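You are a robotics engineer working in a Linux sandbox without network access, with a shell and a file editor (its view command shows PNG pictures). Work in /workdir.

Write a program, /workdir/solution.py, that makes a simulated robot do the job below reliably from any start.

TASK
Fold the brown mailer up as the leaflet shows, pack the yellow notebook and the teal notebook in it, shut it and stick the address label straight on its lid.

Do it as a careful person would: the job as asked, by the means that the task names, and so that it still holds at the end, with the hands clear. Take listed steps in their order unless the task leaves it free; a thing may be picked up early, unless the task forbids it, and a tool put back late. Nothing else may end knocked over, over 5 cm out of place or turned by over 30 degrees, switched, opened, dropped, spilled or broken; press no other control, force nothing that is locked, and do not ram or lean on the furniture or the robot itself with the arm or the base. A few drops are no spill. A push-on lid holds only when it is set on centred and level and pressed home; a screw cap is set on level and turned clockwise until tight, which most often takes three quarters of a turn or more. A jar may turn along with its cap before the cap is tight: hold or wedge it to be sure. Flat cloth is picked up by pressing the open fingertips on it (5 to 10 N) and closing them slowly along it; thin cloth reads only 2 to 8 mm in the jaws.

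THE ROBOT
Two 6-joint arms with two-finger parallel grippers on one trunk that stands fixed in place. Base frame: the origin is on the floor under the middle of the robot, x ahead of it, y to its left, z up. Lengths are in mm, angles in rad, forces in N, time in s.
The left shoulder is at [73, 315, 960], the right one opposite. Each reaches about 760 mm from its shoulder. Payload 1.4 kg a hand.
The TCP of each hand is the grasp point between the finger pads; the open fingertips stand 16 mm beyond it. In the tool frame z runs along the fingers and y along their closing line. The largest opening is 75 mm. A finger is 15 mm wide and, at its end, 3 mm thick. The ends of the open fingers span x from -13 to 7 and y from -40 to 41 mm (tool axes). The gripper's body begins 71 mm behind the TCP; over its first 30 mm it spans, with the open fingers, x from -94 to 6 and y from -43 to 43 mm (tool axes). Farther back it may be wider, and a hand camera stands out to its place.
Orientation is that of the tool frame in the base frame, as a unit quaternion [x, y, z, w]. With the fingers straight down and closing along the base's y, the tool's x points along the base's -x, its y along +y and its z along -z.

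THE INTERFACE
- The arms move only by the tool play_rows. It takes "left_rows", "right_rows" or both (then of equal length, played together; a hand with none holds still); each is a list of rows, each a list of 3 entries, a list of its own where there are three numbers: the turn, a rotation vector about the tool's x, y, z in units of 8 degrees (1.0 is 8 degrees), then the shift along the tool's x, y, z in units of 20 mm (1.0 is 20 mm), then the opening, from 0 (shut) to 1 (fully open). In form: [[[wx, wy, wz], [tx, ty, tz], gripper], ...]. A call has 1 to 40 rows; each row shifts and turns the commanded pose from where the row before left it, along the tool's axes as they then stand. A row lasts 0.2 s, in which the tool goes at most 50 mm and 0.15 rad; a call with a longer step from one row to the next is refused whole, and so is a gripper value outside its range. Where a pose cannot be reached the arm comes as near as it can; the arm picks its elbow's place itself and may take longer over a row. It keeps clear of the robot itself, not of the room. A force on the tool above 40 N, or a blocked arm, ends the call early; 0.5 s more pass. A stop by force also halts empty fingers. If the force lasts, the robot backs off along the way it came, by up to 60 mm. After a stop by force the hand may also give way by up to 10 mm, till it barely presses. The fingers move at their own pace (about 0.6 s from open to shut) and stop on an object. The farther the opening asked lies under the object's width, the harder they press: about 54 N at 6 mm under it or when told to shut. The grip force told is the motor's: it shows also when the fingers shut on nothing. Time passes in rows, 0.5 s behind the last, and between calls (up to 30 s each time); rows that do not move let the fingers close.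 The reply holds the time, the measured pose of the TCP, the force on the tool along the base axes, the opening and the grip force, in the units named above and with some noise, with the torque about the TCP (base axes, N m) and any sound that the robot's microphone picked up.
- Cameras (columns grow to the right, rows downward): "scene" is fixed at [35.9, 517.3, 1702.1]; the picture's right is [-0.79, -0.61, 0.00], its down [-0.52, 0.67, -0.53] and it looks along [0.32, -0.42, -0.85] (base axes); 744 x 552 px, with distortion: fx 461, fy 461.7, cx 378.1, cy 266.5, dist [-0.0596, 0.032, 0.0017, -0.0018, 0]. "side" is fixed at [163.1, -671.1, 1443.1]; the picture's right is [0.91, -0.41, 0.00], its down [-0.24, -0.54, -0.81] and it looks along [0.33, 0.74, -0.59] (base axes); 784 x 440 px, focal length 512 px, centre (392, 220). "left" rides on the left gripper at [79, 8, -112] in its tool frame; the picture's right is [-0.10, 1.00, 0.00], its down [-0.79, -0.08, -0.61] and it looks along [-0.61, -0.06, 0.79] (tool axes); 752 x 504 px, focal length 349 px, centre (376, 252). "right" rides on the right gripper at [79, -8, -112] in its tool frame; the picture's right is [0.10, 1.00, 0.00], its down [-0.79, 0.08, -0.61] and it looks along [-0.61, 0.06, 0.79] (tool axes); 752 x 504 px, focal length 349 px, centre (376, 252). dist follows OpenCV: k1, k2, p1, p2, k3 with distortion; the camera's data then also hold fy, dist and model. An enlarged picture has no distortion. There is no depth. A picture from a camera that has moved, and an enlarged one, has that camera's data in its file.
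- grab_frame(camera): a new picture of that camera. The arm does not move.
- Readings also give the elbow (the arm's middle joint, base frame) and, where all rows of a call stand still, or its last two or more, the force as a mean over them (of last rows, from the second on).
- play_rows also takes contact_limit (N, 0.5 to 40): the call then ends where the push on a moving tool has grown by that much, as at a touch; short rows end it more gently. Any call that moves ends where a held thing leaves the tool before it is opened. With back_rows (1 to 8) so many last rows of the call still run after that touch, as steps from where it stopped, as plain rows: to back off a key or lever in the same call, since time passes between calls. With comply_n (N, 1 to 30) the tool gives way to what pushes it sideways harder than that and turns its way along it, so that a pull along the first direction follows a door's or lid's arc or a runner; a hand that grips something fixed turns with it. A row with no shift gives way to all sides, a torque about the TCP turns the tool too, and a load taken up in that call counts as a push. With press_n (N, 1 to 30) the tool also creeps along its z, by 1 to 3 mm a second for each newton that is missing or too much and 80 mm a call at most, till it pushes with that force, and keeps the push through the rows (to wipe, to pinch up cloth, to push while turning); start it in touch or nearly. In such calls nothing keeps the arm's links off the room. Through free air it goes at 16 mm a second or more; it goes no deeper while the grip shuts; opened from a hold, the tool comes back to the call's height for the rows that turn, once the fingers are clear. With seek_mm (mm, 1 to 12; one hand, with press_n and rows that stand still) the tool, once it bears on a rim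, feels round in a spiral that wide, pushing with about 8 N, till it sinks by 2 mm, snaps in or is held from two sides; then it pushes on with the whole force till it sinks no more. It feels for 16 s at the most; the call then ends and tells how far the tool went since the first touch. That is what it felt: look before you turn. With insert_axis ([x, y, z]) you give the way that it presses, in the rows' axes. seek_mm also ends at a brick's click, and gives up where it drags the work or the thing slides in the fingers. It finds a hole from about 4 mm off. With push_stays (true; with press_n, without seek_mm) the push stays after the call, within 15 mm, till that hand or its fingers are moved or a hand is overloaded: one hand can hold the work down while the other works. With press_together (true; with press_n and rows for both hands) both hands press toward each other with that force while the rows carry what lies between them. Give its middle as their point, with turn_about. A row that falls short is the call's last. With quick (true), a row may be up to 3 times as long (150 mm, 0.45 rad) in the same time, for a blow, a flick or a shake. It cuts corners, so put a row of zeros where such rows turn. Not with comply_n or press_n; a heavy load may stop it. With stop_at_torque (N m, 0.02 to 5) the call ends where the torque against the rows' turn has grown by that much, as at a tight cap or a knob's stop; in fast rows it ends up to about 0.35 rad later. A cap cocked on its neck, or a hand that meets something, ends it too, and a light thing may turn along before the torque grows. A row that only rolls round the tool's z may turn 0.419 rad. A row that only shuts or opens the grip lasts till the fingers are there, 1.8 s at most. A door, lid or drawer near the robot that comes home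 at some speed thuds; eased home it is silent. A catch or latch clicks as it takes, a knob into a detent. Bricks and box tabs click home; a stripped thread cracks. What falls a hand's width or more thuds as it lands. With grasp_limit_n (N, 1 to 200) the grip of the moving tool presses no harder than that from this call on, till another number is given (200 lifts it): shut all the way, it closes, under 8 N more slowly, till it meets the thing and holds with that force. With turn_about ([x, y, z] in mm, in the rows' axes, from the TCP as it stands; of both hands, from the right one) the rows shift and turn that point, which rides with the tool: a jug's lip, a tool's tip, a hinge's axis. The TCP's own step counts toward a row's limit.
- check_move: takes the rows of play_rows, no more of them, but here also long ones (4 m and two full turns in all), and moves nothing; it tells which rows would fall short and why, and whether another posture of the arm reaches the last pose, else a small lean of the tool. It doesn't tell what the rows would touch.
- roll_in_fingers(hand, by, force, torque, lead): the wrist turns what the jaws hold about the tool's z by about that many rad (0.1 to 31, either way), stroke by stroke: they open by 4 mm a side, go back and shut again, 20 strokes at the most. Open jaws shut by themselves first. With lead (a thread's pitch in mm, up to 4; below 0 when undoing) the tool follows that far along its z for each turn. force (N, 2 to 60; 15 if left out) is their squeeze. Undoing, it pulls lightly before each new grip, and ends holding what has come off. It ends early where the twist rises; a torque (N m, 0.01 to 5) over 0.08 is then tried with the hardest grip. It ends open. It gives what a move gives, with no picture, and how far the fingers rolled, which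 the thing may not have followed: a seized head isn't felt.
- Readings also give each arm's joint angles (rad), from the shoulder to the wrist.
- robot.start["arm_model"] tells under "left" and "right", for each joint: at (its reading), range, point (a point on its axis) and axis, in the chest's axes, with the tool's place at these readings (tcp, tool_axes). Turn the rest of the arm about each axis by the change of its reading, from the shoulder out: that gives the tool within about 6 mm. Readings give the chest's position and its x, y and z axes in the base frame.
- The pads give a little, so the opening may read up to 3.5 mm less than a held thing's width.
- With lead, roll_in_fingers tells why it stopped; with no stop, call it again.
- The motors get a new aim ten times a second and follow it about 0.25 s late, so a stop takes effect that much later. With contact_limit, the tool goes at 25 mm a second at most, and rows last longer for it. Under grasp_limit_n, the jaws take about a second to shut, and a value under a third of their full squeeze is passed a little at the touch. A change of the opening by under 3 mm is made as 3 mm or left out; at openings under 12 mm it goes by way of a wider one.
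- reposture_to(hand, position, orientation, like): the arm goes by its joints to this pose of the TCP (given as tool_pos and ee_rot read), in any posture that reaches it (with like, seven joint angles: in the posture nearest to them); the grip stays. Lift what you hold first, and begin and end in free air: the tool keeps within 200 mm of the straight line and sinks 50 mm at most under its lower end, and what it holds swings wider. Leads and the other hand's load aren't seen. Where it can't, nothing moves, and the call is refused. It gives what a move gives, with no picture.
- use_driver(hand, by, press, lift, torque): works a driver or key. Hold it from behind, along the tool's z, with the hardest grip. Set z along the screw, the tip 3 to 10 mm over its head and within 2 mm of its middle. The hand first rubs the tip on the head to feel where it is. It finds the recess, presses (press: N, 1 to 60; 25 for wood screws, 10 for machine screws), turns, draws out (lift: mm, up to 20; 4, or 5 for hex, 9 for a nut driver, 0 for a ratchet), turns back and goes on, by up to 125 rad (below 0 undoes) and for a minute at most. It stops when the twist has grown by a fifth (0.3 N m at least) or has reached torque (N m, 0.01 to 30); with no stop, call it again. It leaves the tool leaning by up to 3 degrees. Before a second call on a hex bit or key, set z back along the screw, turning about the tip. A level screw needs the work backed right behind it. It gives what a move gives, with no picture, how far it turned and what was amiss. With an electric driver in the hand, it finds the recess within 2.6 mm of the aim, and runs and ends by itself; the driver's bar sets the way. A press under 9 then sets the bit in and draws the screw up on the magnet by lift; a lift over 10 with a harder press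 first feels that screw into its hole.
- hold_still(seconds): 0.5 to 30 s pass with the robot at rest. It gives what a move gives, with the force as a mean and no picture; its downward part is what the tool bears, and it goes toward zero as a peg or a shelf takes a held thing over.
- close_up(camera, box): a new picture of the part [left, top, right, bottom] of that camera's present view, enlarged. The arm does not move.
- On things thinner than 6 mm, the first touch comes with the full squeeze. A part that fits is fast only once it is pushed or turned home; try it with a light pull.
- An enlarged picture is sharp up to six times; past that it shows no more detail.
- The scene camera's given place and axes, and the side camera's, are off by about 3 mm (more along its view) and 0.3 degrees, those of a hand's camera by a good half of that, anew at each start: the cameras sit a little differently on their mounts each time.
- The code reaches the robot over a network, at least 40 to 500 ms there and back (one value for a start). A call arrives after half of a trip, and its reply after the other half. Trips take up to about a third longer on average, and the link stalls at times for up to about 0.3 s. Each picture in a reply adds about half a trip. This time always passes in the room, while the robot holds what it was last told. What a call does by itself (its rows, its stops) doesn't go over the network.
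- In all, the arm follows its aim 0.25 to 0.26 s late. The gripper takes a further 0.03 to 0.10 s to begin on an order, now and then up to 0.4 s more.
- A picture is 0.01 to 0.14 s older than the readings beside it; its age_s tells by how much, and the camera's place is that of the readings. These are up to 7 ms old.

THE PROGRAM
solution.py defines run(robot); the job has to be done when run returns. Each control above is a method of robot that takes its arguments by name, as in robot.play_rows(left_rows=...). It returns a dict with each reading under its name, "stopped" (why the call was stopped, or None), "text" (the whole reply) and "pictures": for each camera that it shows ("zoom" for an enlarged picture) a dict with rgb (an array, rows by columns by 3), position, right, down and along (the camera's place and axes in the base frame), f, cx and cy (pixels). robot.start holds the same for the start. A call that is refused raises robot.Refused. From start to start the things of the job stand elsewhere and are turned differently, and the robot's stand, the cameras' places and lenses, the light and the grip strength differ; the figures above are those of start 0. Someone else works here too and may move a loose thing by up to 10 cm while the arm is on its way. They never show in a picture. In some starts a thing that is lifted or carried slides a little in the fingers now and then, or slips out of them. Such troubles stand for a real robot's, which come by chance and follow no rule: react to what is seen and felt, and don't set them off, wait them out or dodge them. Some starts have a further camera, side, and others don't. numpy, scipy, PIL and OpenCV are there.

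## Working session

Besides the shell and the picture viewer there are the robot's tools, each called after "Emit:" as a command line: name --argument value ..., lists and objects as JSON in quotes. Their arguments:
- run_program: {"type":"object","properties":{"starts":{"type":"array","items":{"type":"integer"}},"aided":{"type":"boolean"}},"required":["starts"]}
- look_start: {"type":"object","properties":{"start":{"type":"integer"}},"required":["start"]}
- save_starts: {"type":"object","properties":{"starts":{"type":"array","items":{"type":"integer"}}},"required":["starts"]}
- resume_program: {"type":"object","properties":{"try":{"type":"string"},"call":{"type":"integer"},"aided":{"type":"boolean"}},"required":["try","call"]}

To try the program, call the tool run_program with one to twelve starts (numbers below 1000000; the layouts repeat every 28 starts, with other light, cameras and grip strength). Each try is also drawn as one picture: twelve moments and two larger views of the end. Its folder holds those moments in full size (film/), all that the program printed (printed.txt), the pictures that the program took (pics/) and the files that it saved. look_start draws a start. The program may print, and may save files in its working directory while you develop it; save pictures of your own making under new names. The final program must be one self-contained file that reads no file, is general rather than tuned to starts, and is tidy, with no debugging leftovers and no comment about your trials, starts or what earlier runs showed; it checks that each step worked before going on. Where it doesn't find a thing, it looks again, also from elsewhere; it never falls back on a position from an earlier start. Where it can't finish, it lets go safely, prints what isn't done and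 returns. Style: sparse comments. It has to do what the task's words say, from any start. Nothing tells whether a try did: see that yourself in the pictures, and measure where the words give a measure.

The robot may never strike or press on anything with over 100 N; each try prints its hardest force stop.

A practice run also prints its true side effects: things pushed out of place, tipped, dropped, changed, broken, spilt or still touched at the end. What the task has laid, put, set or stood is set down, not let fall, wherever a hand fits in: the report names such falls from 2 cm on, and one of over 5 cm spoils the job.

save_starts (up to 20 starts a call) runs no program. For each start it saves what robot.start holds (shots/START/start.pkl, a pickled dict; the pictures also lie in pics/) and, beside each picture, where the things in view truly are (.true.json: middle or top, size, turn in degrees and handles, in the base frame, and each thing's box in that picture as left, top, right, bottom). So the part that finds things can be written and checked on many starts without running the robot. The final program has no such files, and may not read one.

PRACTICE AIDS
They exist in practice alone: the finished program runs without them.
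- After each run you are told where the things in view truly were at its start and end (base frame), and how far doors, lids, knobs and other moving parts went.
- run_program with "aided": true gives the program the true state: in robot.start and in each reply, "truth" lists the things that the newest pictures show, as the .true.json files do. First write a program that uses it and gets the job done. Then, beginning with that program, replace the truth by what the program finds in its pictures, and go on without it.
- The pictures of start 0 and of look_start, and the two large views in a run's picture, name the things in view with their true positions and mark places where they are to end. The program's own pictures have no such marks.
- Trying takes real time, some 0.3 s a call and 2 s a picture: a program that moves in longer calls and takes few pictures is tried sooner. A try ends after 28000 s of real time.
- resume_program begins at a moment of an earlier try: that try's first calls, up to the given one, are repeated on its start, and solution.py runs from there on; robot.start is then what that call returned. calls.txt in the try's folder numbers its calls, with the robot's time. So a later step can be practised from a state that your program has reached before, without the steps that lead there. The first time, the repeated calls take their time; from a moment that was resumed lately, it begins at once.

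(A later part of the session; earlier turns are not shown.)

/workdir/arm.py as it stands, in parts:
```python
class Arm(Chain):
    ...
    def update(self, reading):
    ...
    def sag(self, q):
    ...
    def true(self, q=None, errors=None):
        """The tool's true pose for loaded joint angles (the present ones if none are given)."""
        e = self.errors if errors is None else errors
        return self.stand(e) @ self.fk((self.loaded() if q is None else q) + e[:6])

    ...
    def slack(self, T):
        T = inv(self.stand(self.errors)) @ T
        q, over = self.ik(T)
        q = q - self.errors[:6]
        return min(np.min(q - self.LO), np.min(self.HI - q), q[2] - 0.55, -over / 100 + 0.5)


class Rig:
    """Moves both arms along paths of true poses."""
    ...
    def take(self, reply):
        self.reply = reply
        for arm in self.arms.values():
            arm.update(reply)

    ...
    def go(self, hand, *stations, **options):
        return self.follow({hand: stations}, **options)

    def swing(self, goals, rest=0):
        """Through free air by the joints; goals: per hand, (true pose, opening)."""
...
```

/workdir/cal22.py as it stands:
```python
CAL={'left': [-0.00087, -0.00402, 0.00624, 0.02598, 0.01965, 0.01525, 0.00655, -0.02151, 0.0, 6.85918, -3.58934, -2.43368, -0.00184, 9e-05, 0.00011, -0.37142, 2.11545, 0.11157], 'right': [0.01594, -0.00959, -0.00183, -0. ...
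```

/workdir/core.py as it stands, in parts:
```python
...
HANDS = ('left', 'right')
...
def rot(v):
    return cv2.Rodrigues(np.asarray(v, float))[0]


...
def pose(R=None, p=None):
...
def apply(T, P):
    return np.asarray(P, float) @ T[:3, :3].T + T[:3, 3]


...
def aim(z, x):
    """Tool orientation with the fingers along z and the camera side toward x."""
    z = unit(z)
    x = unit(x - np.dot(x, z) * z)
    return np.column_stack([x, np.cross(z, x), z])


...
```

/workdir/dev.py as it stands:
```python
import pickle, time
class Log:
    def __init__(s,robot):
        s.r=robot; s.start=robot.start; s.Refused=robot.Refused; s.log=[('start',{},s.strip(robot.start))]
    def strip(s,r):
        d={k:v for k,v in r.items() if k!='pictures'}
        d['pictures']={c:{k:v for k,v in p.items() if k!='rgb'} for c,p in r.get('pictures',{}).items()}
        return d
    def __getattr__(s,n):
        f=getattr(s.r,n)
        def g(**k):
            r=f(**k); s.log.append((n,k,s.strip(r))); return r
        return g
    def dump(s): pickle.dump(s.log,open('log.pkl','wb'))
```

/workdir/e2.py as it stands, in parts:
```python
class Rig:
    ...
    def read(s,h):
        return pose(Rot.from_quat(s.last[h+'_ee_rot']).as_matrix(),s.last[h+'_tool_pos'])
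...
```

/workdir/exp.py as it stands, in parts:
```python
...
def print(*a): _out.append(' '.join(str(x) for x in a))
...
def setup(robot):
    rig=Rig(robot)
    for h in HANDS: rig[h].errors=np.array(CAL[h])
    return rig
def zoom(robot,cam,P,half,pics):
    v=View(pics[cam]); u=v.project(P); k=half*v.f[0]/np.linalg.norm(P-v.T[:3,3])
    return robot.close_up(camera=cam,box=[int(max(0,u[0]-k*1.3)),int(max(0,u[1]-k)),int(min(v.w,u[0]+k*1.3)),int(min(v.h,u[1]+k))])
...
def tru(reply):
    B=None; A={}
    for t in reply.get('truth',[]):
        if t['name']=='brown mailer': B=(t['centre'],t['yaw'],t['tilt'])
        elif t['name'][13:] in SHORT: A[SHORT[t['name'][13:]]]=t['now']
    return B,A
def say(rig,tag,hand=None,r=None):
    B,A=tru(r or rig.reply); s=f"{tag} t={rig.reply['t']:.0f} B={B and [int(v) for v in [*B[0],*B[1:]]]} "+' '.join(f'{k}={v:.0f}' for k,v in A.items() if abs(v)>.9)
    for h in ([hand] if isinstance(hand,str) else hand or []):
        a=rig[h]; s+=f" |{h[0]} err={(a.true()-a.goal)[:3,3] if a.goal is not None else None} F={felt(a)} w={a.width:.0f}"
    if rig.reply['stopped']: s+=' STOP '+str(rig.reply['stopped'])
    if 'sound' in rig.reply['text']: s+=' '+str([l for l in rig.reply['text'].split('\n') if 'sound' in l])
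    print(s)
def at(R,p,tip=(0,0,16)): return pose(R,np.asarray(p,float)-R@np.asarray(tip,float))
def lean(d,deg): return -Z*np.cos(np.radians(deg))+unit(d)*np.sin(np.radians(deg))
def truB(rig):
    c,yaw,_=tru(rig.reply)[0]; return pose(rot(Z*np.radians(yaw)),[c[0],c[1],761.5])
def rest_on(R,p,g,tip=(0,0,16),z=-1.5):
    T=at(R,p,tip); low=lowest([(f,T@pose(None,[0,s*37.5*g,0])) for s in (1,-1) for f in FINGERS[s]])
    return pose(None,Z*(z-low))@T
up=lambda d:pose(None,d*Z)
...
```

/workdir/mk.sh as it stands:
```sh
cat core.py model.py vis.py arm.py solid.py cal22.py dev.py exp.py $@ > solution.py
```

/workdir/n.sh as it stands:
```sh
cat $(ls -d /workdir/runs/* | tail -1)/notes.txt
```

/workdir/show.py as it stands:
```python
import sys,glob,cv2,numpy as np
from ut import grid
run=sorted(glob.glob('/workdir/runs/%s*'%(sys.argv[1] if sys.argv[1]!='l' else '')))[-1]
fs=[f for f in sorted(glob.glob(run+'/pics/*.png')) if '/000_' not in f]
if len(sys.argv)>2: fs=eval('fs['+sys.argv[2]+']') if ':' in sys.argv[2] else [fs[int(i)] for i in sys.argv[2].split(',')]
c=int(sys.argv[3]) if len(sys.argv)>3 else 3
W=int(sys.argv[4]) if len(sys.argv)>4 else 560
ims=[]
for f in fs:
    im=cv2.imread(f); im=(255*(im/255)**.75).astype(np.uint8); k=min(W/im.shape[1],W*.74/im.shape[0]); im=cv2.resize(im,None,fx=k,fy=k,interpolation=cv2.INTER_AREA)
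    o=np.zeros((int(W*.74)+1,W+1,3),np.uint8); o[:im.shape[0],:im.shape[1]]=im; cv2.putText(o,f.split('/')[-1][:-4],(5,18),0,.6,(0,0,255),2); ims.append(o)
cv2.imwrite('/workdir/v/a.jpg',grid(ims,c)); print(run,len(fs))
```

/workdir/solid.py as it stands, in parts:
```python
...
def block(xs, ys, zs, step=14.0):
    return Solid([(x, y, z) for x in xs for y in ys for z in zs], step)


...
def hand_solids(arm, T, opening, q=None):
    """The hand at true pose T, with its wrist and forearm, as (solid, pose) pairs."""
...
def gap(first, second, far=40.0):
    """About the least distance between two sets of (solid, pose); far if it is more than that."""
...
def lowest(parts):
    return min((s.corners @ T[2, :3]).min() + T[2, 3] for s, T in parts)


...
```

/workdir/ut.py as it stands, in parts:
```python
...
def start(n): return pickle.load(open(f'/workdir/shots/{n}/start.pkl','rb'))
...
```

```bash
cd /workdir && sh n.sh | cut -c1-300
```

```text
[220. -50. 760.] the arm would meet the robot's body; short by 6.0 mm and 0.0 rad; no c | slab gap 3.0 other 99
[220. -50. 800.] the arm would meet the robot's body; short by 6.0 mm and 0.0 rad; no c | slab gap -1.0 other 99
[202. -50. 850.] the arm would meet the robot's body; short by 5.0 mm and 0.0 rad; no c | slab gap -10.4 other 99
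[166. -50. 760.] the arm would meet the robot's body; short by 4.0 mm and 0.0 rad; no c | slab gap -27.0 other 99
[166. -50. 800.] the arm would meet the robot's body; short by 4.0 mm and 0.0 rad; no c | slab gap -0.5 other 99
[166. -50. 850.] the arm would meet the robot's body; short by 4.0 mm and 0.0 rad; no c | slab gap -0.5 other 99
[274. -50. 760.] the arm would meet the robot's body; short by 6.0 mm and 0.0 rad; no c | slab gap -21.0 other 99
[250. -50. 800.] the arm would meet the robot's body; short by 5.0 mm and 0.0 rad; no c | slab gap -17.3 other 99
[244. -50. 850.] the arm would meet the robot's body; short by 6.0 mm and 0.0 rad; no c | slab gap -7.7 other 99
[400. -50. 760.] joint 6 at its end (1 is at the shoulder); short by 68.0 mm and 1.03 r | slab gap 17.6 other 99
[400. -50. 800.] joint 6 at its end (1 is at the shoulder); short by 56.0 mm and 1.03 r | slab gap 17.6 other 99
[400. -50. 850.] joint 6 at its end (1 is at the shoulder); short by 44.0 mm and 1.03 r | slab gap 24.4 other 99
free
[ 380. -160.  830.] the arm would meet the other arm; short by 5.0 mm and 0.0 rad; no clea | slab gap 99 other -10.5
free
free
[ 380. -160.  830.] the arm would meet the other arm; short by 5.0 mm and 0.0 rad; no clea | slab gap 99 other -12.0
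free
free
y -50 t=34 B=[450, 13, 761, -83, 0]  |l err=[  3.7   8.6 -11.2] F=[-1.  -1.3  1. ] w=0 |r err=[ 0.9 -0.7  2.6] F=[-0.1  0.2 -0.6] w=0
56.20293121609876 54.94947766413538
y -40 t=35 B=[450, 13, 761, -83, 0]  |l err=[  3.7   8.6 -11.2] F=[-1.  -1.3  1. ] w=0 |r err=[ 1.1 -1.1  2.2] F=[-0.2  0.2 -0.6] w=0
48.509090892561375 46.8310809287334
y -30 t=36 B=[450, 13, 761, -83, 0]  |l err=[  3.8   8.6 -11.2] F=[-1.  -1.3  0.9] w=0 |r err=[ 1.6 -1.   2.3] F=[-0.2  0.3 -0.8] w=0
40.153276406245794 38.06436733427958
y -20 t=37 B=[450, 13, 761, -83, 0]  |l err=[  3.8   8.6 -11.2] F=[-1.  -1.3  0.9] w=0 |r err=[ 2.  -1.1  2.4] F=[-0.3  0.2 -0.8] w=0
31.878752461239706 31.50148847755834
y -10 t=38 B=[450, 13, 761, -83, 0]  |l err=[  3.8   8.6 -11.2] F=[-1.  -1.3  0.9] w=0 |r err=[ 2.4 -0.5  2.3] F=[-0.1  0.4 -0.7] w=0
22.737103683847366 23.69820986682766
y 0 t=40 B=[450, 13, 761, -83, 0]  |l err=[  3.9   8.6 -11.2] F=[-1.  -1.3  0.9] w=0 |r err=[2.9 0.1 2.2] F=[-0.1  0.4 -0.7] w=0
15.913531884615711 16.0991946588382
y 10 t=41 B=[450, 13, 761, -83, 0]  |l err=[  3.9   8.6 -11.2] F=[-1.  -1.3  0.9] w=0 |r err=[ 1.3 -1.6  2. ] F=[-0.3  0.1 -0.7] w=0
10.068401180687443 10.671723224077407
```

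```bash
cd /workdir
cat >> solid.py <<'EOF'


STAND = [(block((-100, 160), (-420, 420), (833, 893), 30), np.eye(4))]
EOF
cat > e8.py <<'EOF'
def body(robot):
    rig=setup(robot); pics=robot.start['pictures']
    B=truB(rig)
    def shot():
        return zoom(robot,'scene',apply(B,[0,-10,30]),170,pics)
    RL=aim(lean(X-.7*Y,25),-X)
    L0=B@rest_on(RL,[-10,-10,0],0,z=1.5); print(rig['left'].slack(L0))
    rig.swing({'left':(up(80)@L0,0),'right':(pose(aim(-Z,-X),[300,-350,950]),0)})
    rig.go('left',up(6)@L0,(L0,0,[0,0,-8]),step=12,rest=1); say(rig,'hold','left')
    rig.go('left',(L0,0,[-3.3,0,-8]),pose(None,[-70,0,0])@L0,step=6)
    for i in range(8,16):
        rig.go('left',pose(None,[-10*i,0,0])@L0,step=10)
        if truB(rig)[0,3]<368: break
    rig.go('left',(rig['left'].true(),0,[0,0,0]),rest=1)
    rig.go('left',up(20)@rig['left'].true(),rest=1); B=truB(rig); say(rig,'up')
    RL=aim(lean(X-.5*Y,30),-X)
    L0=B@rest_on(RL,[20,-30,0],0,z=1.5)
    rig.go('left',(up(20)@L0,0),up(6)@L0,(L0,0,[0,0,-10]),step=8,rest=1); say(rig,'hold','left')
    def arcs(f,seq,cur,tag):
        a=rig['right']; P=[f(b) for b in np.linspace(cur,max(seq),8)]
        print(tag,'slack',min(a.slack(T) for T in P),'slab',min(gap(hand_solids(a,T,0),STAND) for T in P),'other',min(gap(hand_solids(a,T,0),hand_solids(rig['left'],L0,0)) for T in P))
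        for b in seq:
            rig.go('right',*[f(c) for c in np.linspace(cur,b,5)[1:]],step=6,rest=1); say(rig,f'{tag} {b}','right'); cur=b
            if b in (90,150): shot()
    RR=aim(lean(-X+.15*Y,60),-Y)
    ear=lambda a,r=46: B@at(RR,[95+r*np.cos(np.radians(a)),-92,r*np.sin(np.radians(a))])
    rig.swing({'right':(B@at(RR,[190,-92,50]),0)})
    rig.go('right',B@at(RR,[185,-92,-18]),ear(-22,48),rest=1); say(rig,'under','right'); shot()
    arcs(ear,(-10,0,15,-15,30,-15,60,-15,90,-15,120,0,150,0),-22,'ear')
    RR=aim([-.75,.45,-.5],-Y)
    wall=lambda a,r=38: B@at(RR,[80,-62.5-r*np.cos(np.radians(a)),r*np.sin(np.radians(a))])
    rig.go('right',B@at(RR,[140,-115,-22]),wall(-35),rest=1); say(rig,'under','right'); shot()
    arcs(wall,(-20,-10,0,15,-25,30,-25,60,-25,90,-10,120,0,150,0),-35,'wall')
    rig.take(robot.hold_still(seconds=15)); say(rig,'pic',None,shot())
EOF
sh mk.sh e8.py
```

```text
(no output)
```

Emit:
run_program --starts '[22]' --aided true

```text
start 22: the program ran to its end; ended at 144 s after 49 calls; force stops 0; side effects: sampler is still touched; picture: runs/015_start22/film.png
truly, at the start (base frame, mm): brown mailer middle [450.0, 13.0, 761.0], turned -83.0 degrees; yellow notebook middle [465.0, 356.0, 815.0], turned -180.0 degrees; brown mailer inside top [454.0, 14.0, 763.0], turned -83.0 degrees; teal notebook middle [451.0, 302.0, 815.0], turned -180.0 degrees; address label middle [583.0, -292.0, 835.0], turned -88.0 degrees; brown mailer left front ear middle [351.0, 125.0, 761.0], turned to -0.0 degrees (shut 90.0, open 0.0); brown mailer left inner wall middle [429.0, 189.0, 761.0], turned to 0.0 degrees (shut 90.0, open 0.0); brown mailer left wall top middle [432.0, 162.0, 761.0], turned to 0.0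 degrees (shut 90.0, open 0.0); brown mailer left outer wall middle [435.0, 135.0, 761.0], turned to 0.0 degrees (shut 90.0, open 0.0); brown mailer front wall middle [364.0, 3.0, 761.0], turned to 0.0 degrees (shut 90.0, open 0.0); brown mailer right front ear middle [379.0, -118.0, 761.0], turned to -0.0 degrees (shut 90.0, open 0.0); sample holder middle [458.0, 329.0, 776.0], turned -105.0 degrees; brown mailer left back ear middle [520.0, 145.0, 761.0], turned to 0.0 degrees (shut 90.0, open 0.0); brown mailer right outer wall middle [464.0, -108.0, 761.0], turned to 0.0 degrees (shut 90.0, open 0.0); brown mailer right wall top middle [467.0, -136.0, 761.0], turned to 0.0 degrees (shut 90.0, open 0.0); brown mailer right inner wall middle [470.0, -162.0, 761.0], turned to 0.0 degrees (shut 90.0, open 0.0)
truly, at the end (base frame, mm): brown mailer middle [369.0, 19.0, 761.0], turned -85.0 degrees; yellow notebook middle [465.0, 356.0, 815.0], turned -180.0 degrees; brown mailer inside top [373.0, 20.0, 763.0], turned -85.0 degrees; teal notebook middle [451.0, 302.0, 815.0], turned -180.0 degrees; address label middle [583.0, -292.0, 835.0], turned -88.0 degrees; brown mailer right front ear middle [294.0, -110.0, 761.0], turned to 0.0 degrees (shut 90.0, open 0.0); brown mailer front wall middle [283.0, 12.0, 761.0], turned to -0.0 degrees (shut 90.0, open 0.0); brown mailer right inner wall middle [383.0, -157.0, 762.0], turned to -0.0 degrees (shut 90.0, open 0.0); brown mailer right wall top middle [381.0, -130.0, 762.0], turned to -0.0 degrees (shut 90.0, open 0.0); brown mailer right outer wall middle [379.0, -103.0, 762.0], turned to 0.0 degrees (shut 90.0, open 0.0); brown mailer back wall middle [455.0, 27.0, 761.0], turned to -0.0 degrees (shut 90.0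, open 0.0); brown mailer left outer wall middle [359.0, 141.0, 762.0], turned to 0.0 degrees (shut 90.0, open 0.0); brown mailer left front ear middle [274.0, 134.0, 761.0], turned to -0.0 degrees (shut 90.0, open 0.0); brown mailer right back ear middle [464.0, -95.0, 762.0], turned to 0.0 degrees (shut 90.0, open 0.0); brown mailer left wall top middle [356.0, 169.0, 762.0], turned to -0.0 degrees (shut 90.0, open 0.0); brown mailer left back ear middle [444.0, 148.0, 762.0], turned to 0.0 degrees (shut 90.0, open 0.0)
truly, parts that move: brown mailer left front ear turns from 90 (shut) to 0 (open) degrees: -0 at the start, -0 to -0 on the way, -0 at the end; brown mailer left inner wall turns from 90 (shut) to 0 (open) degrees: 0 at the start, 0 to 0 on the way, -0 at the end; brown mailer left wall top turns from 90 (shut) to 0 (open) degrees: 0 at the start, 0 to 0 on the way, -0 at the end; brown mailer left outer wall turns from 90 (shut) to 0 (open) degrees: 0 at the start, 0 to 0 on the way, 0 at the end; brown mailer front wall turns from 90 (shut) to 0 (open) degrees: 0 at the start, -0.1 to 0 on the way, -0 at the end; brown mailer right front ear turns from 90 (shut) to 0 (open) degrees: -0 at the start, -0 to 3.3 on the way, 0 at the end; brown mailer left back ear turns from 90 (shut) to 0 (open) degrees: 0 at the start, 0 to 0 on the way, 0 at the end; brown mailer right outer wall turns from 90 (shut) to 0 (open) degrees: 0 at the start, 0 to 0 on the way, 0 at the end
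```

```bash
cd /workdir && sh n.sh | cut -c1-200; python show.py l : 3 560
```

```text
0.5617665886077619
hold t=6 B=[450, 13, 761, -83, 0]  |l err=[-2.8  4.2 -2.6] F=[ 0.1 -0.4 -7.7] w=0
up t=16 B=[366, 12, 761, -83, 0] 
hold t=19 B=[366, 12, 761, -83, 0]  |l err=[-2.7  5.2 -2.9] F=[  0.3  -0.6 -10.3] w=0
under t=25 B=[369, 20, 761, -85, 0]  |r err=[ 3.4 -2.9 16.3] F=[-0.5  9.4 -8. ] w=0
ear slack 0.4509504795320395 slab 16.733223308274347 other 29.615532258986654
ear -10 t=27 B=[369, 20, 761, -85, 0]  |r err=[ 3.2 -2.4  6.9] F=[-1.   3.6 -3.9] w=0
ear 0 t=29 B=[369, 20, 761, -85, 0]  |r err=[ 1.4 -1.7  0.6] F=[-0.8  1.  -1. ] w=0
ear 15 t=31 B=[369, 20, 761, -85, 0] fearR=1 |r err=[-0.7 -0.6 -0.6] F=[-0.6 -0.3 -0.1] w=0
ear -15 t=34 B=[369, 20, 761, -85, 0]  |r err=[ 0.7  4.5 13. ] F=[ 0.4  0.7 -4.5] w=0
ear 30 t=36 B=[369, 20, 761, -85, 0]  |r err=[-0.2 -1.2 -0.4] F=[-0.6  0.4 -0.6] w=0
ear -15 t=39 B=[369, 20, 761, -85, 0]  |r err=[ 0.5  5.6 13. ] F=[ 0.   2.4 -5.3] w=0
ear 60 t=42 B=[369, 20, 761, -85, 0]  |r err=[-0.1 -1.  -0.1] F=[-0.7  0.3 -0.7] w=0
ear -15 t=46 B=[369, 20, 761, -85, 0]  |r err=[-0.5  5.6 13.2] F=[-0.3  2.2 -5. ] w=0
ear 90 t=50 B=[369, 20, 761, -85, 0]  |r err=[-0.2 -1.  -0.1] F=[-0.5  0.2 -0.6] w=0
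ear -15 t=55 B=[369, 20, 761, -85, 0]  |r err=[-0.1  5.6 13.2] F=[ 0.7  2.1 -4.8] w=0
ear 120 t=60 B=[369, 20, 761, -85, 0]  |r err=[-1.  -1.4 -0.9] F=[-0.6  0.4 -0.8] w=0
ear 0 t=64 B=[369, 20, 761, -85, 0]  |r err=[0.8 0.9 2.9] F=[ 0.2  1.4 -1.5] w=0
ear 150 t=70 B=[369, 20, 761, -85, 0]  |r err=[-1.7 -1.6 -1.7] F=[-0.6 -0.1 -0.5] w=0
ear 0 t=75 B=[369, 20, 761, -85, 0]  |r err=[0.1 1.5 2.8] F=[-0.2  0.7 -1.6] w=0
under t=77 B=[369, 20, 761, -85, 0]  |r err=[  4.  -58.8  19. ] F=[ 57.8 169.2 -85.9] w=0
wall slack 0.22868456896214928 slab -12.898701876692542 other 33.72291361803412
wall -20 t=78 B=[369, 20, 761, -85, 0]  |r err=[  9.3 -60.    7.9] F=[ 56.  167.  -87.4] w=0
wall -10 t=80 B=[369, 20, 761, -85, 0] fearR=3 |r err=[ 11.2 -60.1   5.5] F=[ 56.1 167.4 -88.1] w=0
wall 0 t=82 B=[369, 20, 761, -85, 0] fearR=1 |r err=[ 11.8 -61.4   5.8] F=[ 56.6 169.9 -90.3] w=0
wall 15 t=84 B=[369, 20, 761, -85, 0] fearR=1 |r err=[ 11.3 -62.1   4.4] F=[ 55.4 167.6 -90. ] w=0
wall -25 t=87 B=[369, 20, 761, -85, 0] fearR=1 |r err=[ 10.5 -61.2   7.6] F=[ 56.7 163.8 -85.4] w=0
wall 30 t=89 B=[369, 20, 761, -85, 0] fearR=1 |r err=[ 16.8 -62.2   3.8] F=[ 54.4 156.6 -83. ] w=0
wall -25 t=92 B=[369, 20, 761, -85, 0] fearR=1 |r err=[ 10.5 -60.9   7.3] F=[ 56.6 163.2 -84.5] w=0
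wall 60 t=96 B=[369, 19, 761, -85, 0] fearR=1 |r err=[ 17.8 -61.8   2.5] F=[ 50.  135.4 -70.6] w=0
wall -25 t=99 B=[369, 19, 761, -85, 0] fearR=1 |r err=[ 10.4 -60.4   8. ] F=[ 57.  165.  -85.6] w=0
wall 90 t=104 B=[369, 19, 761, -85, 0]  |r err=[ 19.4 -59.3   4.6] F=[ 46.7 114.6 -57.5] w=0
wall -10 t=108 B=[369, 19, 761, -85, 0]  |r err=[ 13.8 -60.6   6.4] F=[ 56.6 165.6 -87.8] w=0
wall 120 t=112 B=[369, 19, 761, -85, 0]  |r err=[ 14.5 -55.4  -0. ] F=[ 42.3  97.7 -48.4] w=0
wall 0 t=116 B=[369, 19, 761, -85, 0]  |r err=[ 12.  -61.7   4.4] F=[ 55.6 168.5 -92. ] w=0
wall 150 t=121 B=[369, 19, 761, -85, 0]  |r err=[ 13.9 -52.9   0.3] F=[ 41.   87.4 -41.8] w=0
wall 0 t=127 B=[369, 19, 761, -85, 0]  |r err=[ 12.2 -62.9   3.7] F=[ 56.3 169.9 -92.6] w=0
pic t=143 B=[369, 19, 761, -85, 0] 
/workdir/runs/015_start22 7
```

```bash
cd /workdir && pip list 2>/dev/null | head -40; which gcc g++ cc; cat > off.py <<'EOF'
import pickle
src=''.join(open('/workdir/'+f).read() for f in 'core.py model.py vis.py arm.py solid.py cal22.py dev.py exp.py'.split())
exec(src); del print
class Fake:
    Refused=Exception
    def __init__(s,n): s.start=pickle.load(open(f'/workdir/shots/{n}/start.pkl','rb'))
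EOF
cat > t11.py <<'EOF'
exec(open('off.py').read())
import time
rig=setup(Fake(22)); a=rig['right']
TAB=[(block((308,900),(-700,500),(700,760),30),np.eye(4))]
B=pose(rot(Z*np.radians(-83)),[345,12,761.5])
L0=B@rest_on(aim(lean(X-.5*Y,30),-X),[10,0,0],0,z=1.5); LH=hand_solids(rig['left'],L0,0)
for name,pts,need in (('ear',[[160,-92,-14],[141,-92,-14],[135,-92,23],[95,-92,46],[60,-92,25]],[-1,0,0]),('wall',[[70,-125,-14],[70,-100,-14],[70,-95,19],[70,-62,38],[70,-32,20]],[0,1,0])):
  out=[]
  for az in range(0,360,20):
    for tilt in (30,45,60):
      for roll in range(0,360,30):
        z=lean([np.cos(np.radians(az)),np.sin(np.radians(az)),0],tilt)
        if z@need<.4: continue
        R=aim(z,Z)@rot(Z*np.radians(roll))
        P=[B@at(R,p) for p in pts]
        s=min(a.slack(T) for T in P)
        if s<.1: continue
        g=min(gap(hand_solids(a,T,0),STAND+TAB+LH) for T in P)
        out.append((g,s,az,tilt,roll))
  for o in sorted(out)[::-1][:6]: print(name,np.round(o,2))
EOF
time python t11.py
```

```text
ear [ 26.    0.3 160.   45.  180. ]
ear [ 21.7   0.4 160.   30.  180. ]
ear [ 19.9   0.5 180.   30.  180. ]
ear [ 18.4   0.3 160.   30.  150. ]
ear [ 18.4   0.2 160.   60.  180. ]
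ear [ 16.1   0.3 200.   30.  180. ]
wall [ -7.5   0.1 140.   45.  180. ]
wall [-15.8   0.1 140.   45.  210. ]
wall [-17.2   0.4 120.   30.  150. ]
wall [-22.4   0.1 120.   45.  210. ]
wall [-23.1   0.2 120.   45.  180. ]
wall [-23.4   0.1 140.   45.  150. ]which: no gcc in (/usr/local/sbin:/usr/local/bin:/usr/sbin:/usr/bin:/sbin:/bin)
which: no g++ in (/usr/local/sbin:/usr/local/bin:/usr/sbin:/usr/bin:/sbin:/bin)
which: no cc in (/usr/local/sbin:/usr/local/bin:/usr/sbin:/usr/bin:/sbin:/bin)

real	0m2.649s
user	0m2.605s
sys	0m0.125s
```

```bash
cd /workdir && cat > t11.py <<'EOF'
exec(open('off.py').read())
rig=setup(Fake(22)); a=rig['right']
TAB=[(block((308,900),(-700,500),(700,760),30),np.eye(4))]
B=pose(rot(Z*np.radians(-83)),[350,12,761.5])
L0=B@rest_on(aim(lean(X-.5*Y,30),-X),[0,-10,0],0,z=1.5); LH=hand_solids(rig['left'],L0,0)
for az,tilt,roll,pts in ((160,45,180,[[160,-92,-14],[141,-92,-14],[135,-92,23],[95,-92,46],[60,-92,25]]),(160,45,180,[[110,-125,-14],[80,-100,-14],[80,-95,19],[80,-62,38],[80,-32,20]])):
    R=aim(lean([np.cos(np.radians(az)),np.sin(np.radians(az)),0],tilt),Z)@rot(Z*np.radians(roll))
    for p in pts:
        T=B@at(R,p); H=hand_solids(a,T,0); print(p,round(a.slack(T),2),[round(gap(H,o),1) for o in (STAND,TAB,LH)])
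EOF
python t11.py
```

```text
[160, -92, -14] 0.31 [40.0, np.float64(22.3), 40.0]
[141, -92, -14] 0.3 [40.0, np.float64(24.6), 40.0]
[135, -92, 23] 0.33 [40.0, np.float64(29.0), 40.0]
[95, -92, 46] 0.38 [40.0, 40.0, 40.0]
[60, -92, 25] 0.39 [40.0, np.float64(37.8), np.float64(28.3)]
[110, -125, -14] 0.17 [np.float64(17.3), 40.0, 40.0]
[80, -100, -14] 0.31 [np.float64(37.0), np.float64(34.4), np.float64(38.2)]
[80, -95, 19] 0.34 [40.0, np.float64(37.0), np.float64(33.6)]
[80, -62, 38] 0.49 [40.0, np.float64(27.0), np.float64(20.4)]
[80, -32, 20] 0.6 [40.0, np.float64(16.9), np.float64(9.6)]
```

```bash
cd /workdir && python - <<'EOF'
s=open('e8.py').read()
s=s.replace("<368","<353").replace("range(8,16)","range(8,19)").replace("[20,-30,0],0,z=1.5","[0,-10,0],0,z=1.5")
s=s.replace("RR=aim(lean(-X+.15*Y,60),-Y)","RR=aim(lean([-.94,.342,0],45),Z)@rot(Z*np.pi)").replace("    RR=aim([-.75,.45,-.5],-Y)\n","")
s=s.replace("B@at(RR,[140,-115,-22]),wall(-35)","B@at(RR,[135,-118,-10]),B@at(RR,[105,-125,-22]),wall(-35)")
s=s.replace("(-20,-10,0,15,-25,30,-25,60,-25,90,-10,120,0,150,0)","(-20,-10,0,15,-25,30,-25,60,-25,90,-10,120,0)")
open('e8.py','w').write(s)
EOF
sh mk.sh e8.py
```

```text
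(no output)
```

Emit:
run_program --starts '[22]' --aided true

```text
start 22: the program ran to its end; ended at 138 s after 48 calls; force stops 0; side effects: sampler is still touched; sampler front is still touched; sampler right front ear is still touched; picture: runs/016_start22/film.png
truly, at the start (base frame, mm): brown mailer middle [450.0, 13.0, 761.0], turned -83.0 degrees; yellow notebook middle [465.0, 356.0, 815.0], turned -180.0 degrees; brown mailer inside top [454.0, 14.0, 763.0], turned -83.0 degrees; teal notebook middle [451.0, 302.0, 815.0], turned -180.0 degrees; address label middle [583.0, -292.0, 835.0], turned -88.0 degrees; brown mailer left front ear middle [351.0, 125.0, 761.0], turned to -0.0 degrees (shut 90.0, open 0.0); brown mailer left inner wall middle [429.0, 189.0, 761.0], turned to 0.0 degrees (shut 90.0, open 0.0); brown mailer left wall top middle [432.0, 162.0, 761.0], turned to 0.0 degrees (shut 90.0, open 0.0); brown mailer left outer wall middle [435.0, 135.0, 761.0], turned to 0.0 degrees (shut 90.0, open 0.0); brown mailer front wall middle [364.0, 3.0, 761.0], turned to 0.0 degrees (shut 90.0, open 0.0); brown mailer right front ear middle [379.0, -118.0, 761.0], turned to -0.0 degrees (shut 90.0, open 0.0); sample holder middle [458.0, 329.0, 776.0], turned -105.0 degrees; brown mailer left back ear middle [520.0, 145.0, 761.0], turned to 0.0 degrees (shut 90.0, open 0.0); brown mailer right outer wall middle [464.0, -108.0, 761.0], turned to 0.0 degrees (shut 90.0, open 0.0); brown mailer right wall top middle [467.0, -136.0, 761.0], turned to 0.0 degrees (shut 90.0, open 0.0); brown mailer right inner wall middle [470.0, -162.0, 761.0], turned to 0.0 degrees (shut 90.0, open 0.0)
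truly, at the end (base frame, mm): brown mailer middle [351.0, 13.0, 762.0], turned -82.0 degrees; yellow notebook middle [465.0, 356.0, 815.0], turned -180.0 degrees; brown mailer inside top [355.0, 14.0, 763.0], turned -82.0 degrees; teal notebook middle [451.0, 302.0, 815.0], turned -180.0 degrees; address label middle [583.0, -292.0, 835.0], turned -88.0 degrees; brown mailer right front ear middle [281.0, -108.0, 782.0], turned to 55.7 degrees (shut 90.0, open 0.0); brown mailer front wall middle [266.0, 1.0, 760.0], turned to -4.9 degrees (shut 90.0, open 0.0); brown mailer back wall middle [437.0, 26.0, 762.0], turned to -0.0 degrees (shut 90.0, open 0.0); brown mailer left outer wall middle [334.0, 134.0, 762.0], turned to 0.1 degrees (shut 90.0, open 0.0); brown mailer right outer wall middle [369.0, -108.0, 762.0], turned to 0.0 degrees (shut 90.0, open 0.0); brown mailer right wall top middle [373.0, -135.0, 762.0], turned to -0.0 degrees (shut 90.0, open 0.0); brown mailer left front ear middle [249.0, 122.0, 760.0], turned to 0.0 degrees (shut 90.0, open 0.0); brown mailer left wall top middle [330.0, 162.0, 762.0], turned to -0.0 degrees (shut 90.0, open 0.0); brown mailer right inner wall middle [376.0, -162.0, 762.0], turned to -0.0 degrees (shut 90.0, open 0.0); brown mailer left back ear middle [418.0, 146.0, 762.0], turned to 0.1 degrees (shut 90.0, open 0.0); brown mailer right back ear middle [453.0, -96.0, 762.0], turned to 0.0 degrees (shut 90.0, open 0.0)
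truly, parts that move: brown mailer left front ear turns from 90 (shut) to 0 (open) degrees: -0 at the start, -0 to -0 on the way, 0 at the end; brown mailer left inner wall turns from 90 (shut) to 0 (open) degrees: 0 at the start, 0 to 0 on the way, -0 at the end; brown mailer left wall top turns from 90 (shut) to 0 (open) degrees: 0 at the start, 0 to 0 on the way, -0 at the end; brown mailer left outer wall turns from 90 (shut) to 0 (open) degrees: 0 at the start, 0 to 0.1 on the way, 0.1 at the end; brown mailer front wall turns from 90 (shut) to 0 (open) degrees: 0 at the start, -8.5 to 5.8 on the way, -4.9 at the end; brown mailer right front ear turns from 90 (shut) to 0 (open) degrees: -0 at the start, -0 to 154.9 on the way, 55.7 at the end; brown mailer left back ear turns from 90 (shut) to 0 (open) degrees: 0 at the start, 0 to 0.1 on the way, 0.1 at the end; brown mailer right outer wall turns from 90 (shut) to 0 (open) degrees: 0 at the start, 0 to 0 on the way, 0 at the end
```

```bash
cd /workdir && sh n.sh | cut -c1-200; python show.py l : 3 560
```

```text
0.5617665886077619
hold t=6 B=[450, 13, 761, -83, 0]  |l err=[-2.6  4.2 -2.6] F=[ 0.1 -0.3 -7.3] w=0
up t=18 B=[349, 12, 762, -83, 0] 
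hold t=21 B=[349, 12, 761, -83, 0]  |l err=[-4.5  4.4 -3. ] F=[ 0.3 -0.4 -9.9] w=0
under t=28 B=[349, 12, 761, -83, 0] front=-3 |r err=[-5.2 -8.9 -5.7] F=[ 0.5  3.5 -3. ] w=0
ear slack 0.2937741683859403 slab 39.55361778167227 other 23.62024580726208
ear -10 t=30 B=[349, 12, 761, -83, 0] fearR=5 |r err=[-6.2 -5.4 -5.1] F=[ 0.2 -1.1  3.8] w=0
ear 0 t=32 B=[349, 12, 761, -83, 0] fearR=6 |r err=[-6.2 -3.1 -3.6] F=[ 0.5  0.6 -0.2] w=0
ear 15 t=34 B=[349, 12, 761, -83, 0] fearR=18 |r err=[-6.  -3.5 -4.2] F=[ 0.5  0.4 -0.5] w=0
ear -15 t=36 B=[349, 12, 761, -83, 0] front=-3 |r err=[-7.2 -4.6 -3.3] F=[ 0.9  1.9 -1.8] w=0
ear 30 t=39 B=[349, 12, 761, -83, 0] fearR=32 front=1 |r err=[-5.7 -4.5 -3.6] F=[ 0.6  1.3 -1.2] w=0
ear -15 t=42 B=[349, 12, 761, -83, 0] fearR=4 |r err=[-7.5 -4.4 -3.6] F=[ 1.1  3.8 -5.2] w=0
ear 60 t=45 B=[349, 12, 761, -83, 0] fearR=61 front=1 |r err=[-4.4 -4.9 -4. ] F=[ 0.8  1.7 -1.6] w=0
ear -15 t=49 B=[349, 12, 761, -83, 0] fearR=16 front=-1 |r err=[-7.8 -4.9 -4.5] F=[ 0.9  3.  -2.9] w=0
ear 90 t=53 B=[349, 12, 761, -83, 0] fearR=93 front=1 |r err=[ 0.2 -2.6 -1. ] F=[ 0.4  1.6 -1.6] w=0
ear -15 t=58 B=[349, 12, 761, -83, 0] fearR=45 |r err=[-1.8 -0.4 -0.8] F=[ 0.3  1.2 -1.7] w=0
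ear 120 t=63 B=[349, 12, 761, -83, 0] fearR=121 |r err=[ 0.7 -3.4 -2. ] F=[ 1.1  3.7 -5.1] w=0
ear 0 t=67 B=[349, 12, 761, -83, 0] fearR=62 |r err=[-1.5 -0.6 -0.6] F=[ 0.5  1.2 -1.5] w=0
ear 150 t=72 B=[349, 12, 761, -83, 0] fearR=155 |r err=[ 0.9 -2.8 -1.2] F=[ 0.9  3.5 -4.9] w=0
ear 0 t=78 B=[349, 12, 761, -83, 0] fearR=82 |r err=[-1.4 -1.3 -1.1] F=[ 0.9  2.  -2.7] w=0
under t=81 B=[349, 12, 761, -83, 0] fearR=100 front=-8 |r err=[-17.8 -15.7 -10.2] F=[ 2.2  5.6 -6.3] w=0
wall slack 0.30614104101258777 slab 30.344921781175344 other 10.671565501639108
wall -20 t=84 B=[349, 12, 761, -83, 0] fearR=93 |r err=[-13.7 -15.5 -11.2] F=[ 1.4  4.  -2.6] w=0
wall -10 t=86 B=[349, 12, 761, -83, 0] fearR=90 front=5 |r err=[-12.1 -15.2 -10.9] F=[ 1.   3.6 -0.7] w=0
wall 0 t=87 B=[349, 12, 761, -83, 0] fearR=100 front=3 |r err=[-10.   -7.8  -5.8] F=[ 1.5  2.5 -2. ] w=0
wall 15 t=89 B=[349, 12, 761, -83, 0] fearR=83 |r err=[-6.8 -1.5 -1.5] F=[ 1.7  1.9 -3. ] w=0
wall -25 t=92 B=[349, 12, 761, -83, 0] fearR=90 front=-7 |r err=[-18.3   2.4   0.9] F=[ 3.9  0.2 -3.1] w=0
wall 30 t=95 B=[349, 12, 761, -83, 0] fearR=80 front=2 |r err=[-7.  -1.  -2.1] F=[ 0.8  1.  -1.5] w=0
wall -25 t=97 B=[350, 13, 761, -83, 0] fearR=85 front=-3 |r err=[-16.1  -0.5  -0.7] F=[ 3.3  1.2 -3.7] w=0
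wall 60 t=101 B=[350, 13, 761, -83, 0] fearR=74 front=6 |r err=[-15.9  -5.2  -7.7] F=[ 1.9  1.3 -1. ] w=0
wall -25 t=104 B=[350, 13, 761, -83, 0] fearR=83 front=-8 |r err=[-16.6   0.7   0. ] F=[ 3.5  1.1 -4.2] w=0
wall 90 t=109 B=[351, 13, 761, -82, 0] fearR=75 front=5 |r err=[-25.8  -3.7  -7.6] F=[ 3.6  2.1 -3.8] w=0
wall -10 t=113 B=[351, 13, 762, -82, 0] fearR=64 |r err=[-6.9 -4.3 -2.6] F=[ 1.   1.7 -2. ] w=0
wall 120 t=117 B=[351, 13, 761, -82, 0] fearR=64 |r err=[-1.  -0.1  1. ] F=[ 0.7  2.2 -2.9] w=0
wall 0 t=121 B=[351, 13, 762, -82, 0] fearR=56 front=-5 |r err=[-0.7 -1.   3.4] F=[ 2.1  5.4 -8.2] w=0
pic t=137 B=[351, 13, 762, -82, 0] fearR=56 front=-5
/workdir/runs/016_start22 6
```

```bash
cd /workdir
cat > e10.py <<'EOF'
def body(robot):
    rig=setup(robot); pics=robot.start['pictures']
    B=truB(rig)
    def shot():
        return zoom(robot,'scene',apply(B,[0,-50,10]),100,pics)
    RL=aim(lean(X+.4*Y,45),-Y)
    L0=B@rest_on(RL,[30,15,0],0,z=1.5)
    def hand(tilt): return aim(lean(Y,tilt),X)
    tip=(0,37.5,16)
    rig.swing({'left':(up(60)@L0,0),'right':(B@at(hand(6),[30,-122,60],tip),1)})
    print(rig['left'].slack(L0),gap(hand_solids(rig['left'],L0,0),hand_solids(rig['right'],B@at(hand(6),[30,-95,30],tip),1)))
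    rig.go('left',up(6)@L0,(L0,0,[0,0,-16]),step=12,rest=1); say(rig,'hold','left')
    for tilt,N,top,step in ((6,4,12,4),(6,4,25,4),(6,4,50,6),(6,6,50,6)):
        B=truB(rig); R=hand(tilt); ey=B[:3,1]
        if tru(rig.reply)[1].get('front',0)>5: break
        P0=B@rest_on(R,[30,-115,0],1,tip); P1=B@rest_on(R,[30,-110.5,0],1,tip)
        rig.go('right',(up(10)@P0,1,[0,0,0]),(P0,1,[0,0,-1]),step=6,rest=1); say(rig,'down','right')
        rig.go('right',(P1,1,ey*(N+1)-Z*1),(P1,1,ey*N),step=3); say(rig,'push','right')
        st=[]
        for a in np.radians(np.linspace(0,top,int(top/5)+1)[1:]):
            d=-ey*np.cos(a)+Z*np.sin(a); n=ey*np.sin(a)+Z*np.cos(a)
            st.append((pose(None,48*(d+ey))@P1,1,-N*d+n*a*2.0))
        rig.go('right',*st,step=step+1); say(rig,f'lift {top}','right'); shot()
        T=rig['right'].true()
        rig.go('right',(pose(None,-8*ey+4*Z)@T,1,[0,0,0]),pose(None,-25*ey+4*Z)@T,rest=1); say(rig,'off','right')
    rig.take(robot.hold_still(seconds=15)); say(rig,'pic',None,shot())
EOF
sh mk.sh e10.py
```

```text
(no output)
```

Emit:
run_program --starts '[22]' --aided true

```text
start 22: the program ran to its end; ended at 61 s after 24 calls; force stops 0; side effects: sampler is still touched; picture: runs/017_start22/film.png
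truly, at the start (base frame, mm): brown mailer middle [450.0, 13.0, 761.0], turned -83.0 degrees; yellow notebook middle [465.0, 356.0, 815.0], turned -180.0 degrees; brown mailer inside top [454.0, 14.0, 763.0], turned -83.0 degrees; teal notebook middle [451.0, 302.0, 815.0], turned -180.0 degrees; address label middle [583.0, -292.0, 835.0], turned -88.0 degrees; brown mailer left front ear middle [351.0, 125.0, 761.0], turned to -0.0 degrees (shut 90.0, open 0.0); brown mailer left inner wall middle [429.0, 189.0, 761.0], turned to 0.0 degrees (shut 90.0, open 0.0); brown mailer left wall top middle [432.0, 162.0, 761.0], turned to 0.0 degrees (shut 90.0, open 0.0); brown mailer left outer wall middle [435.0, 135.0, 761.0], turned to 0.0 degrees (shut 90.0, open 0.0); brown mailer front wall middle [364.0, 3.0, 761.0], turned to 0.0 degrees (shut 90.0, open 0.0); brown mailer right front ear middle [379.0, -118.0, 761.0], turned to -0.0 degrees (shut 90.0, open 0.0); sample holder middle [458.0, 329.0, 776.0], turned -105.0 degrees; brown mailer left back ear middle [520.0, 145.0, 761.0], turned to 0.0 degrees (shut 90.0, open 0.0); brown mailer right outer wall middle [464.0, -108.0, 761.0], turned to 0.0 degrees (shut 90.0, open 0.0); brown mailer right wall top middle [467.0, -136.0, 761.0], turned to 0.0 degrees (shut 90.0, open 0.0); brown mailer right inner wall middle [470.0, -162.0, 761.0], turned to 0.0 degrees (shut 90.0, open 0.0)
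truly, at the end (base frame, mm): brown mailer middle [452.0, 17.0, 761.0], turned -83.0 degrees; yellow notebook middle [465.0, 356.0, 815.0], turned -180.0 degrees; brown mailer inside top [456.0, 17.0, 763.0], turned -83.0 degrees; teal notebook middle [451.0, 302.0, 815.0], turned -180.0 degrees; address label middle [583.0, -292.0, 835.0], turned -88.0 degrees; brown mailer front wall middle [366.0, 7.0, 762.0], turned to 0.0 degrees (shut 90.0, open 0.0); brown mailer back wall middle [538.0, 27.0, 762.0], turned to 0.0 degrees (shut 90.0, open 0.0); brown mailer left outer wall middle [438.0, 139.0, 762.0], turned to 0.0 degrees (shut 90.0, open 0.0); brown mailer right front ear middle [381.0, -114.0, 762.0], turned to 0.0 degrees (shut 90.0, open 0.0); brown mailer left wall top middle [435.0, 166.0, 762.0], turned to -0.0 degrees (shut 90.0, open 0.0); brown mailer left front ear middle [353.0, 129.0, 762.0], turned to 0.0 degrees (shut 90.0, open 0.0); brown mailer right outer wall middle [466.0, -105.0, 762.0], turned to 0.0 degrees (shut 90.0, open 0.0); brown mailer left back ear middle [523.0, 148.0, 762.0], turned to 0.0 degrees (shut 90.0, open 0.0); brown mailer right wall top middle [469.0, -132.0, 762.0], turned to -0.0 degrees (shut 90.0, open 0.0); brown mailer left inner wall middle [432.0, 193.0, 762.0], turned to -0.0 degrees (shut 90.0, open 0.0); brown mailer right back ear middle [551.0, -95.0, 762.0], turned to 0.0 degrees (shut 90.0, open 0.0)
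truly, parts that move: brown mailer left front ear turns from 90 (shut) to 0 (open) degrees: -0 at the start, -0 to -0 on the way, 0 at the end; brown mailer left inner wall turns from 90 (shut) to 0 (open) degrees: 0 at the start, 0 to 0 on the way, -0 at the end; brown mailer left wall top turns from 90 (shut) to 0 (open) degrees: 0 at the start, 0 to 0 on the way, -0 at the end; brown mailer left outer wall turns from 90 (shut) to 0 (open) degrees: 0 at the start, 0 to 0 on the way, 0 at the end; brown mailer front wall turns from 90 (shut) to 0 (open) degrees: 0 at the start, 0 to 0 on the way, 0 at the end; brown mailer right front ear turns from 90 (shut) to 0 (open) degrees: -0 at the start, -0 to -0 on the way, 0 at the end; brown mailer left back ear turns from 90 (shut) to 0 (open) degrees: 0 at the start, 0 to 0 on the way, 0 at the end; brown mailer right outer wall turns from 90 (shut) to 0 (open) degrees: 0 at the start, 0 to 0 on the way, 0 at the end
```

```bash
cd /workdir && sh n.sh | cut -c1-200; python show.py l : 3 560
```

```text
1.0853345617479777 -14.105259801560067
hold t=6 B=[450, 13, 761, -83, 0]  |l err=[-18.9  35.9  -5.4] F=[  4.3 -13.8 -24.8] w=0
down t=10 B=[450, 13, 761, -83, 0]  |r err=[-15.2  -8.1  15.4] F=[ 2.3 -0.6 -4.4] w=75
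push t=11 B=[450, 14, 761, -83, 0]  |r err=[ -8.9 -10.4  20. ] F=[ 5.2  1.  -4.5] w=74
lift 12 t=13 B=[450, 14, 761, -83, 0]  |r err=[ 7.7 -8.4 20.4] F=[ 2.3  0.9 -2.3] w=75
off t=15 B=[450, 14, 761, -83, 0]  |r err=[-13.8  -5.4  14.6] F=[ 3.6 -0.4 -8. ] w=75
down t=18 B=[450, 14, 761, -83, 0]  |r err=[-15.9  -8.2  12.4] F=[ 2.2 -0.9 -4.3] w=75
push t=19 B=[451, 15, 761, -83, 0]  |r err=[-12.1 -13.8  15.9] F=[ 5.5  1.4 -3.5] w=74
lift 25 t=21 B=[451, 15, 761, -83, 0]  |r err=[12.4 -6.8 23.3] F=[ 2.3  0.7 -3.4] w=75
off t=24 B=[451, 15, 761, -83, 0]  |r err=[-13.6  -8.   14. ] F=[ 2.9 -0.1 -6.1] w=75
down t=27 B=[451, 15, 761, -83, 0]  |r err=[-16.   -7.3  15. ] F=[ 2.5 -0.8 -5.9] w=75
push t=28 B=[451, 15, 761, -83, 0]  |r err=[-10.3 -10.1  19.8] F=[ 5.5  1.  -4.8] w=74
lift 50 t=31 B=[451, 15, 761, -83, 0]  |r err=[12.1 -7.5 18.2] F=[ 1.7  0.5 -3.2] w=75
off t=34 B=[451, 15, 761, -83, 0]  |r err=[-12.7 -10.   14.6] F=[ 3.1  0.1 -5.8] w=75
down t=37 B=[451, 15, 761, -83, 0]  |r err=[-13.1  -8.1  17.3] F=[ 2.3 -0.7 -5.3] w=75
push t=39 B=[452, 16, 761, -83, 0]  |r err=[ -4.1 -12.5  21.7] F=[ 6.3  1.7 -3.5] w=74
lift 50 t=42 B=[452, 17, 761, -83, 0]  |r err=[20.4 -7.2 15.6] F=[ 1.1  1.1 -1.6] w=75
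off t=44 B=[452, 17, 761, -83, 0]  |r err=[-12.8 -12.   14.4] F=[ 2.8  0.4 -4.8] w=75
pic t=60 B=[452, 17, 761, -83, 0] 
/workdir/runs/017_start22 5
```

```bash
cd /workdir && cat > off.py <<'EOF'
import pickle,sys,json,glob
src=''.join(open('/workdir/'+f).read() for f in 'core.py model.py vis.py arm.py solid.py cal22.py dev.py exp.py'.split())
exec(src); del print
class Fake:
    Refused=Exception
    def __init__(s,n):
        s.start=pickle.load(open(f'/workdir/shots/{n}/start.pkl','rb')); th={}
        for f in glob.glob(f'/workdir/shots/{n}/pics/*.true.json'):
            for t in json.load(open(f))['things']: th[t['name']]=t
        s.start['truth']=list(th.values()); s.r=dict(s.start,stopped=None,text='')
    def play_rows(s,**k):
        r=s.r=dict(s.r)
        for h in HANDS:
            T=s.__dict__.setdefault('T'+h,pose(Rot.from_quat(r[h+'_ee_rot']).as_matrix(),r[h+'_tool_pos']))
            for w,t,g in k.get(h+'_rows',[]):
                if np.linalg.norm(t)*20>50.01 or np.linalg.norm(w)*np.radians(8)>.1501: print('  !! ROW TOO LONG',h)
                T=T@pose(rot(np.radians(8)*np.array(w)),20*np.array(t)); r[h+'_gripper_width']=75*g
            s.__dict__['T'+h]=T; r[h+'_tool_pos']=T[:3,3]; r[h+'_ee_rot']=Rot.from_matrix(T[:3,:3]).as_quat()
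        r['t']+=.7+.2*len(k.get('left_rows') or k.get('right_rows')); return r
    def hold_still(s,**k): return s.r
    def close_up(s,**k): return s.r
    def grab_frame(s,**k): return s.r
_drive=Rig.drive
def drive(rig,plans,*a,**k):
    worst={}; pl=rig.__dict__.setdefault('pl',{h:(rig[h].q,1) for h in HANDS})
    for i in range(len(next(iter(plans.values())))):
        for h in plans: pl[h]=plans[h][i][:2]
        Ts={h:rig[h].true(pl[h][0]+rig[h].sag(pl[h][0])) for h in HANDS}
        S={h:hand_solids(rig[h],Ts[h],pl[h][1],pl[h][0]) for h in HANDS}
        v={'hands':(gap(S['left'],S['right']),10)}
        for h in plans: v.update({h+' stand':(gap(S[h],STAND),10),h+' table':(lowest(S[h])-760,-.5),h+' slack':(100*rig[h].slack(Ts[h]),8)})
        for n,(x,lim) in v.items():
            if x<lim: worst[n]=round(float(min(x,worst.get(n,99))),1)
    if worst: print('  !!',worst)
    return _drive(rig,plans,*a,**k)
Rig.drive=drive
if __name__=='__main__' and len(sys.argv)>1:
    exec(open(sys.argv[1]).read()); say=lambda rig,tag,*a:print(tag)
    body(Fake(int(sys.argv[2]) if len(sys.argv)>2 else 22))
EOF
sed -i 's/RL=aim(lean(X+.4\*Y,45),-Y)/RL=aim(lean(X+.2*Y,40),X)/; s/\[30,15,0\]/[30,30,0]/' e10.py; python off.py e10.py | head -12
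sed -i 's/RL=aim(lean(X+.2\*Y,40),X)/RL=aim(lean(X,40),-Y)/;s/\[30,30,0\]/[30,55,0]/' e10.py; python off.py e10.py | head -12
```

```text
  !! {'hands': -11.2, 'left slack': -10.9}
-0.11139105869934518 -1.6287381926697435
  !! {'hands': 4.4, 'left slack': -11.1}
hold
  !! {'hands': -1.9}
down
  !! {'hands': -5.9}
push
  !! {'hands': -5.3}
lift 12
  !! {'hands': -3.0}
off
  !! {'hands': -8.5}
0.6413280789431814 -8.095816651758177
  !! {'hands': -11.9}
hold
  !! {'hands': -12.1}
down
  !! {'hands': -7.6}
push
  !! {'hands': -12.4}
lift 12
  !! {'hands': -12.5}
off
```

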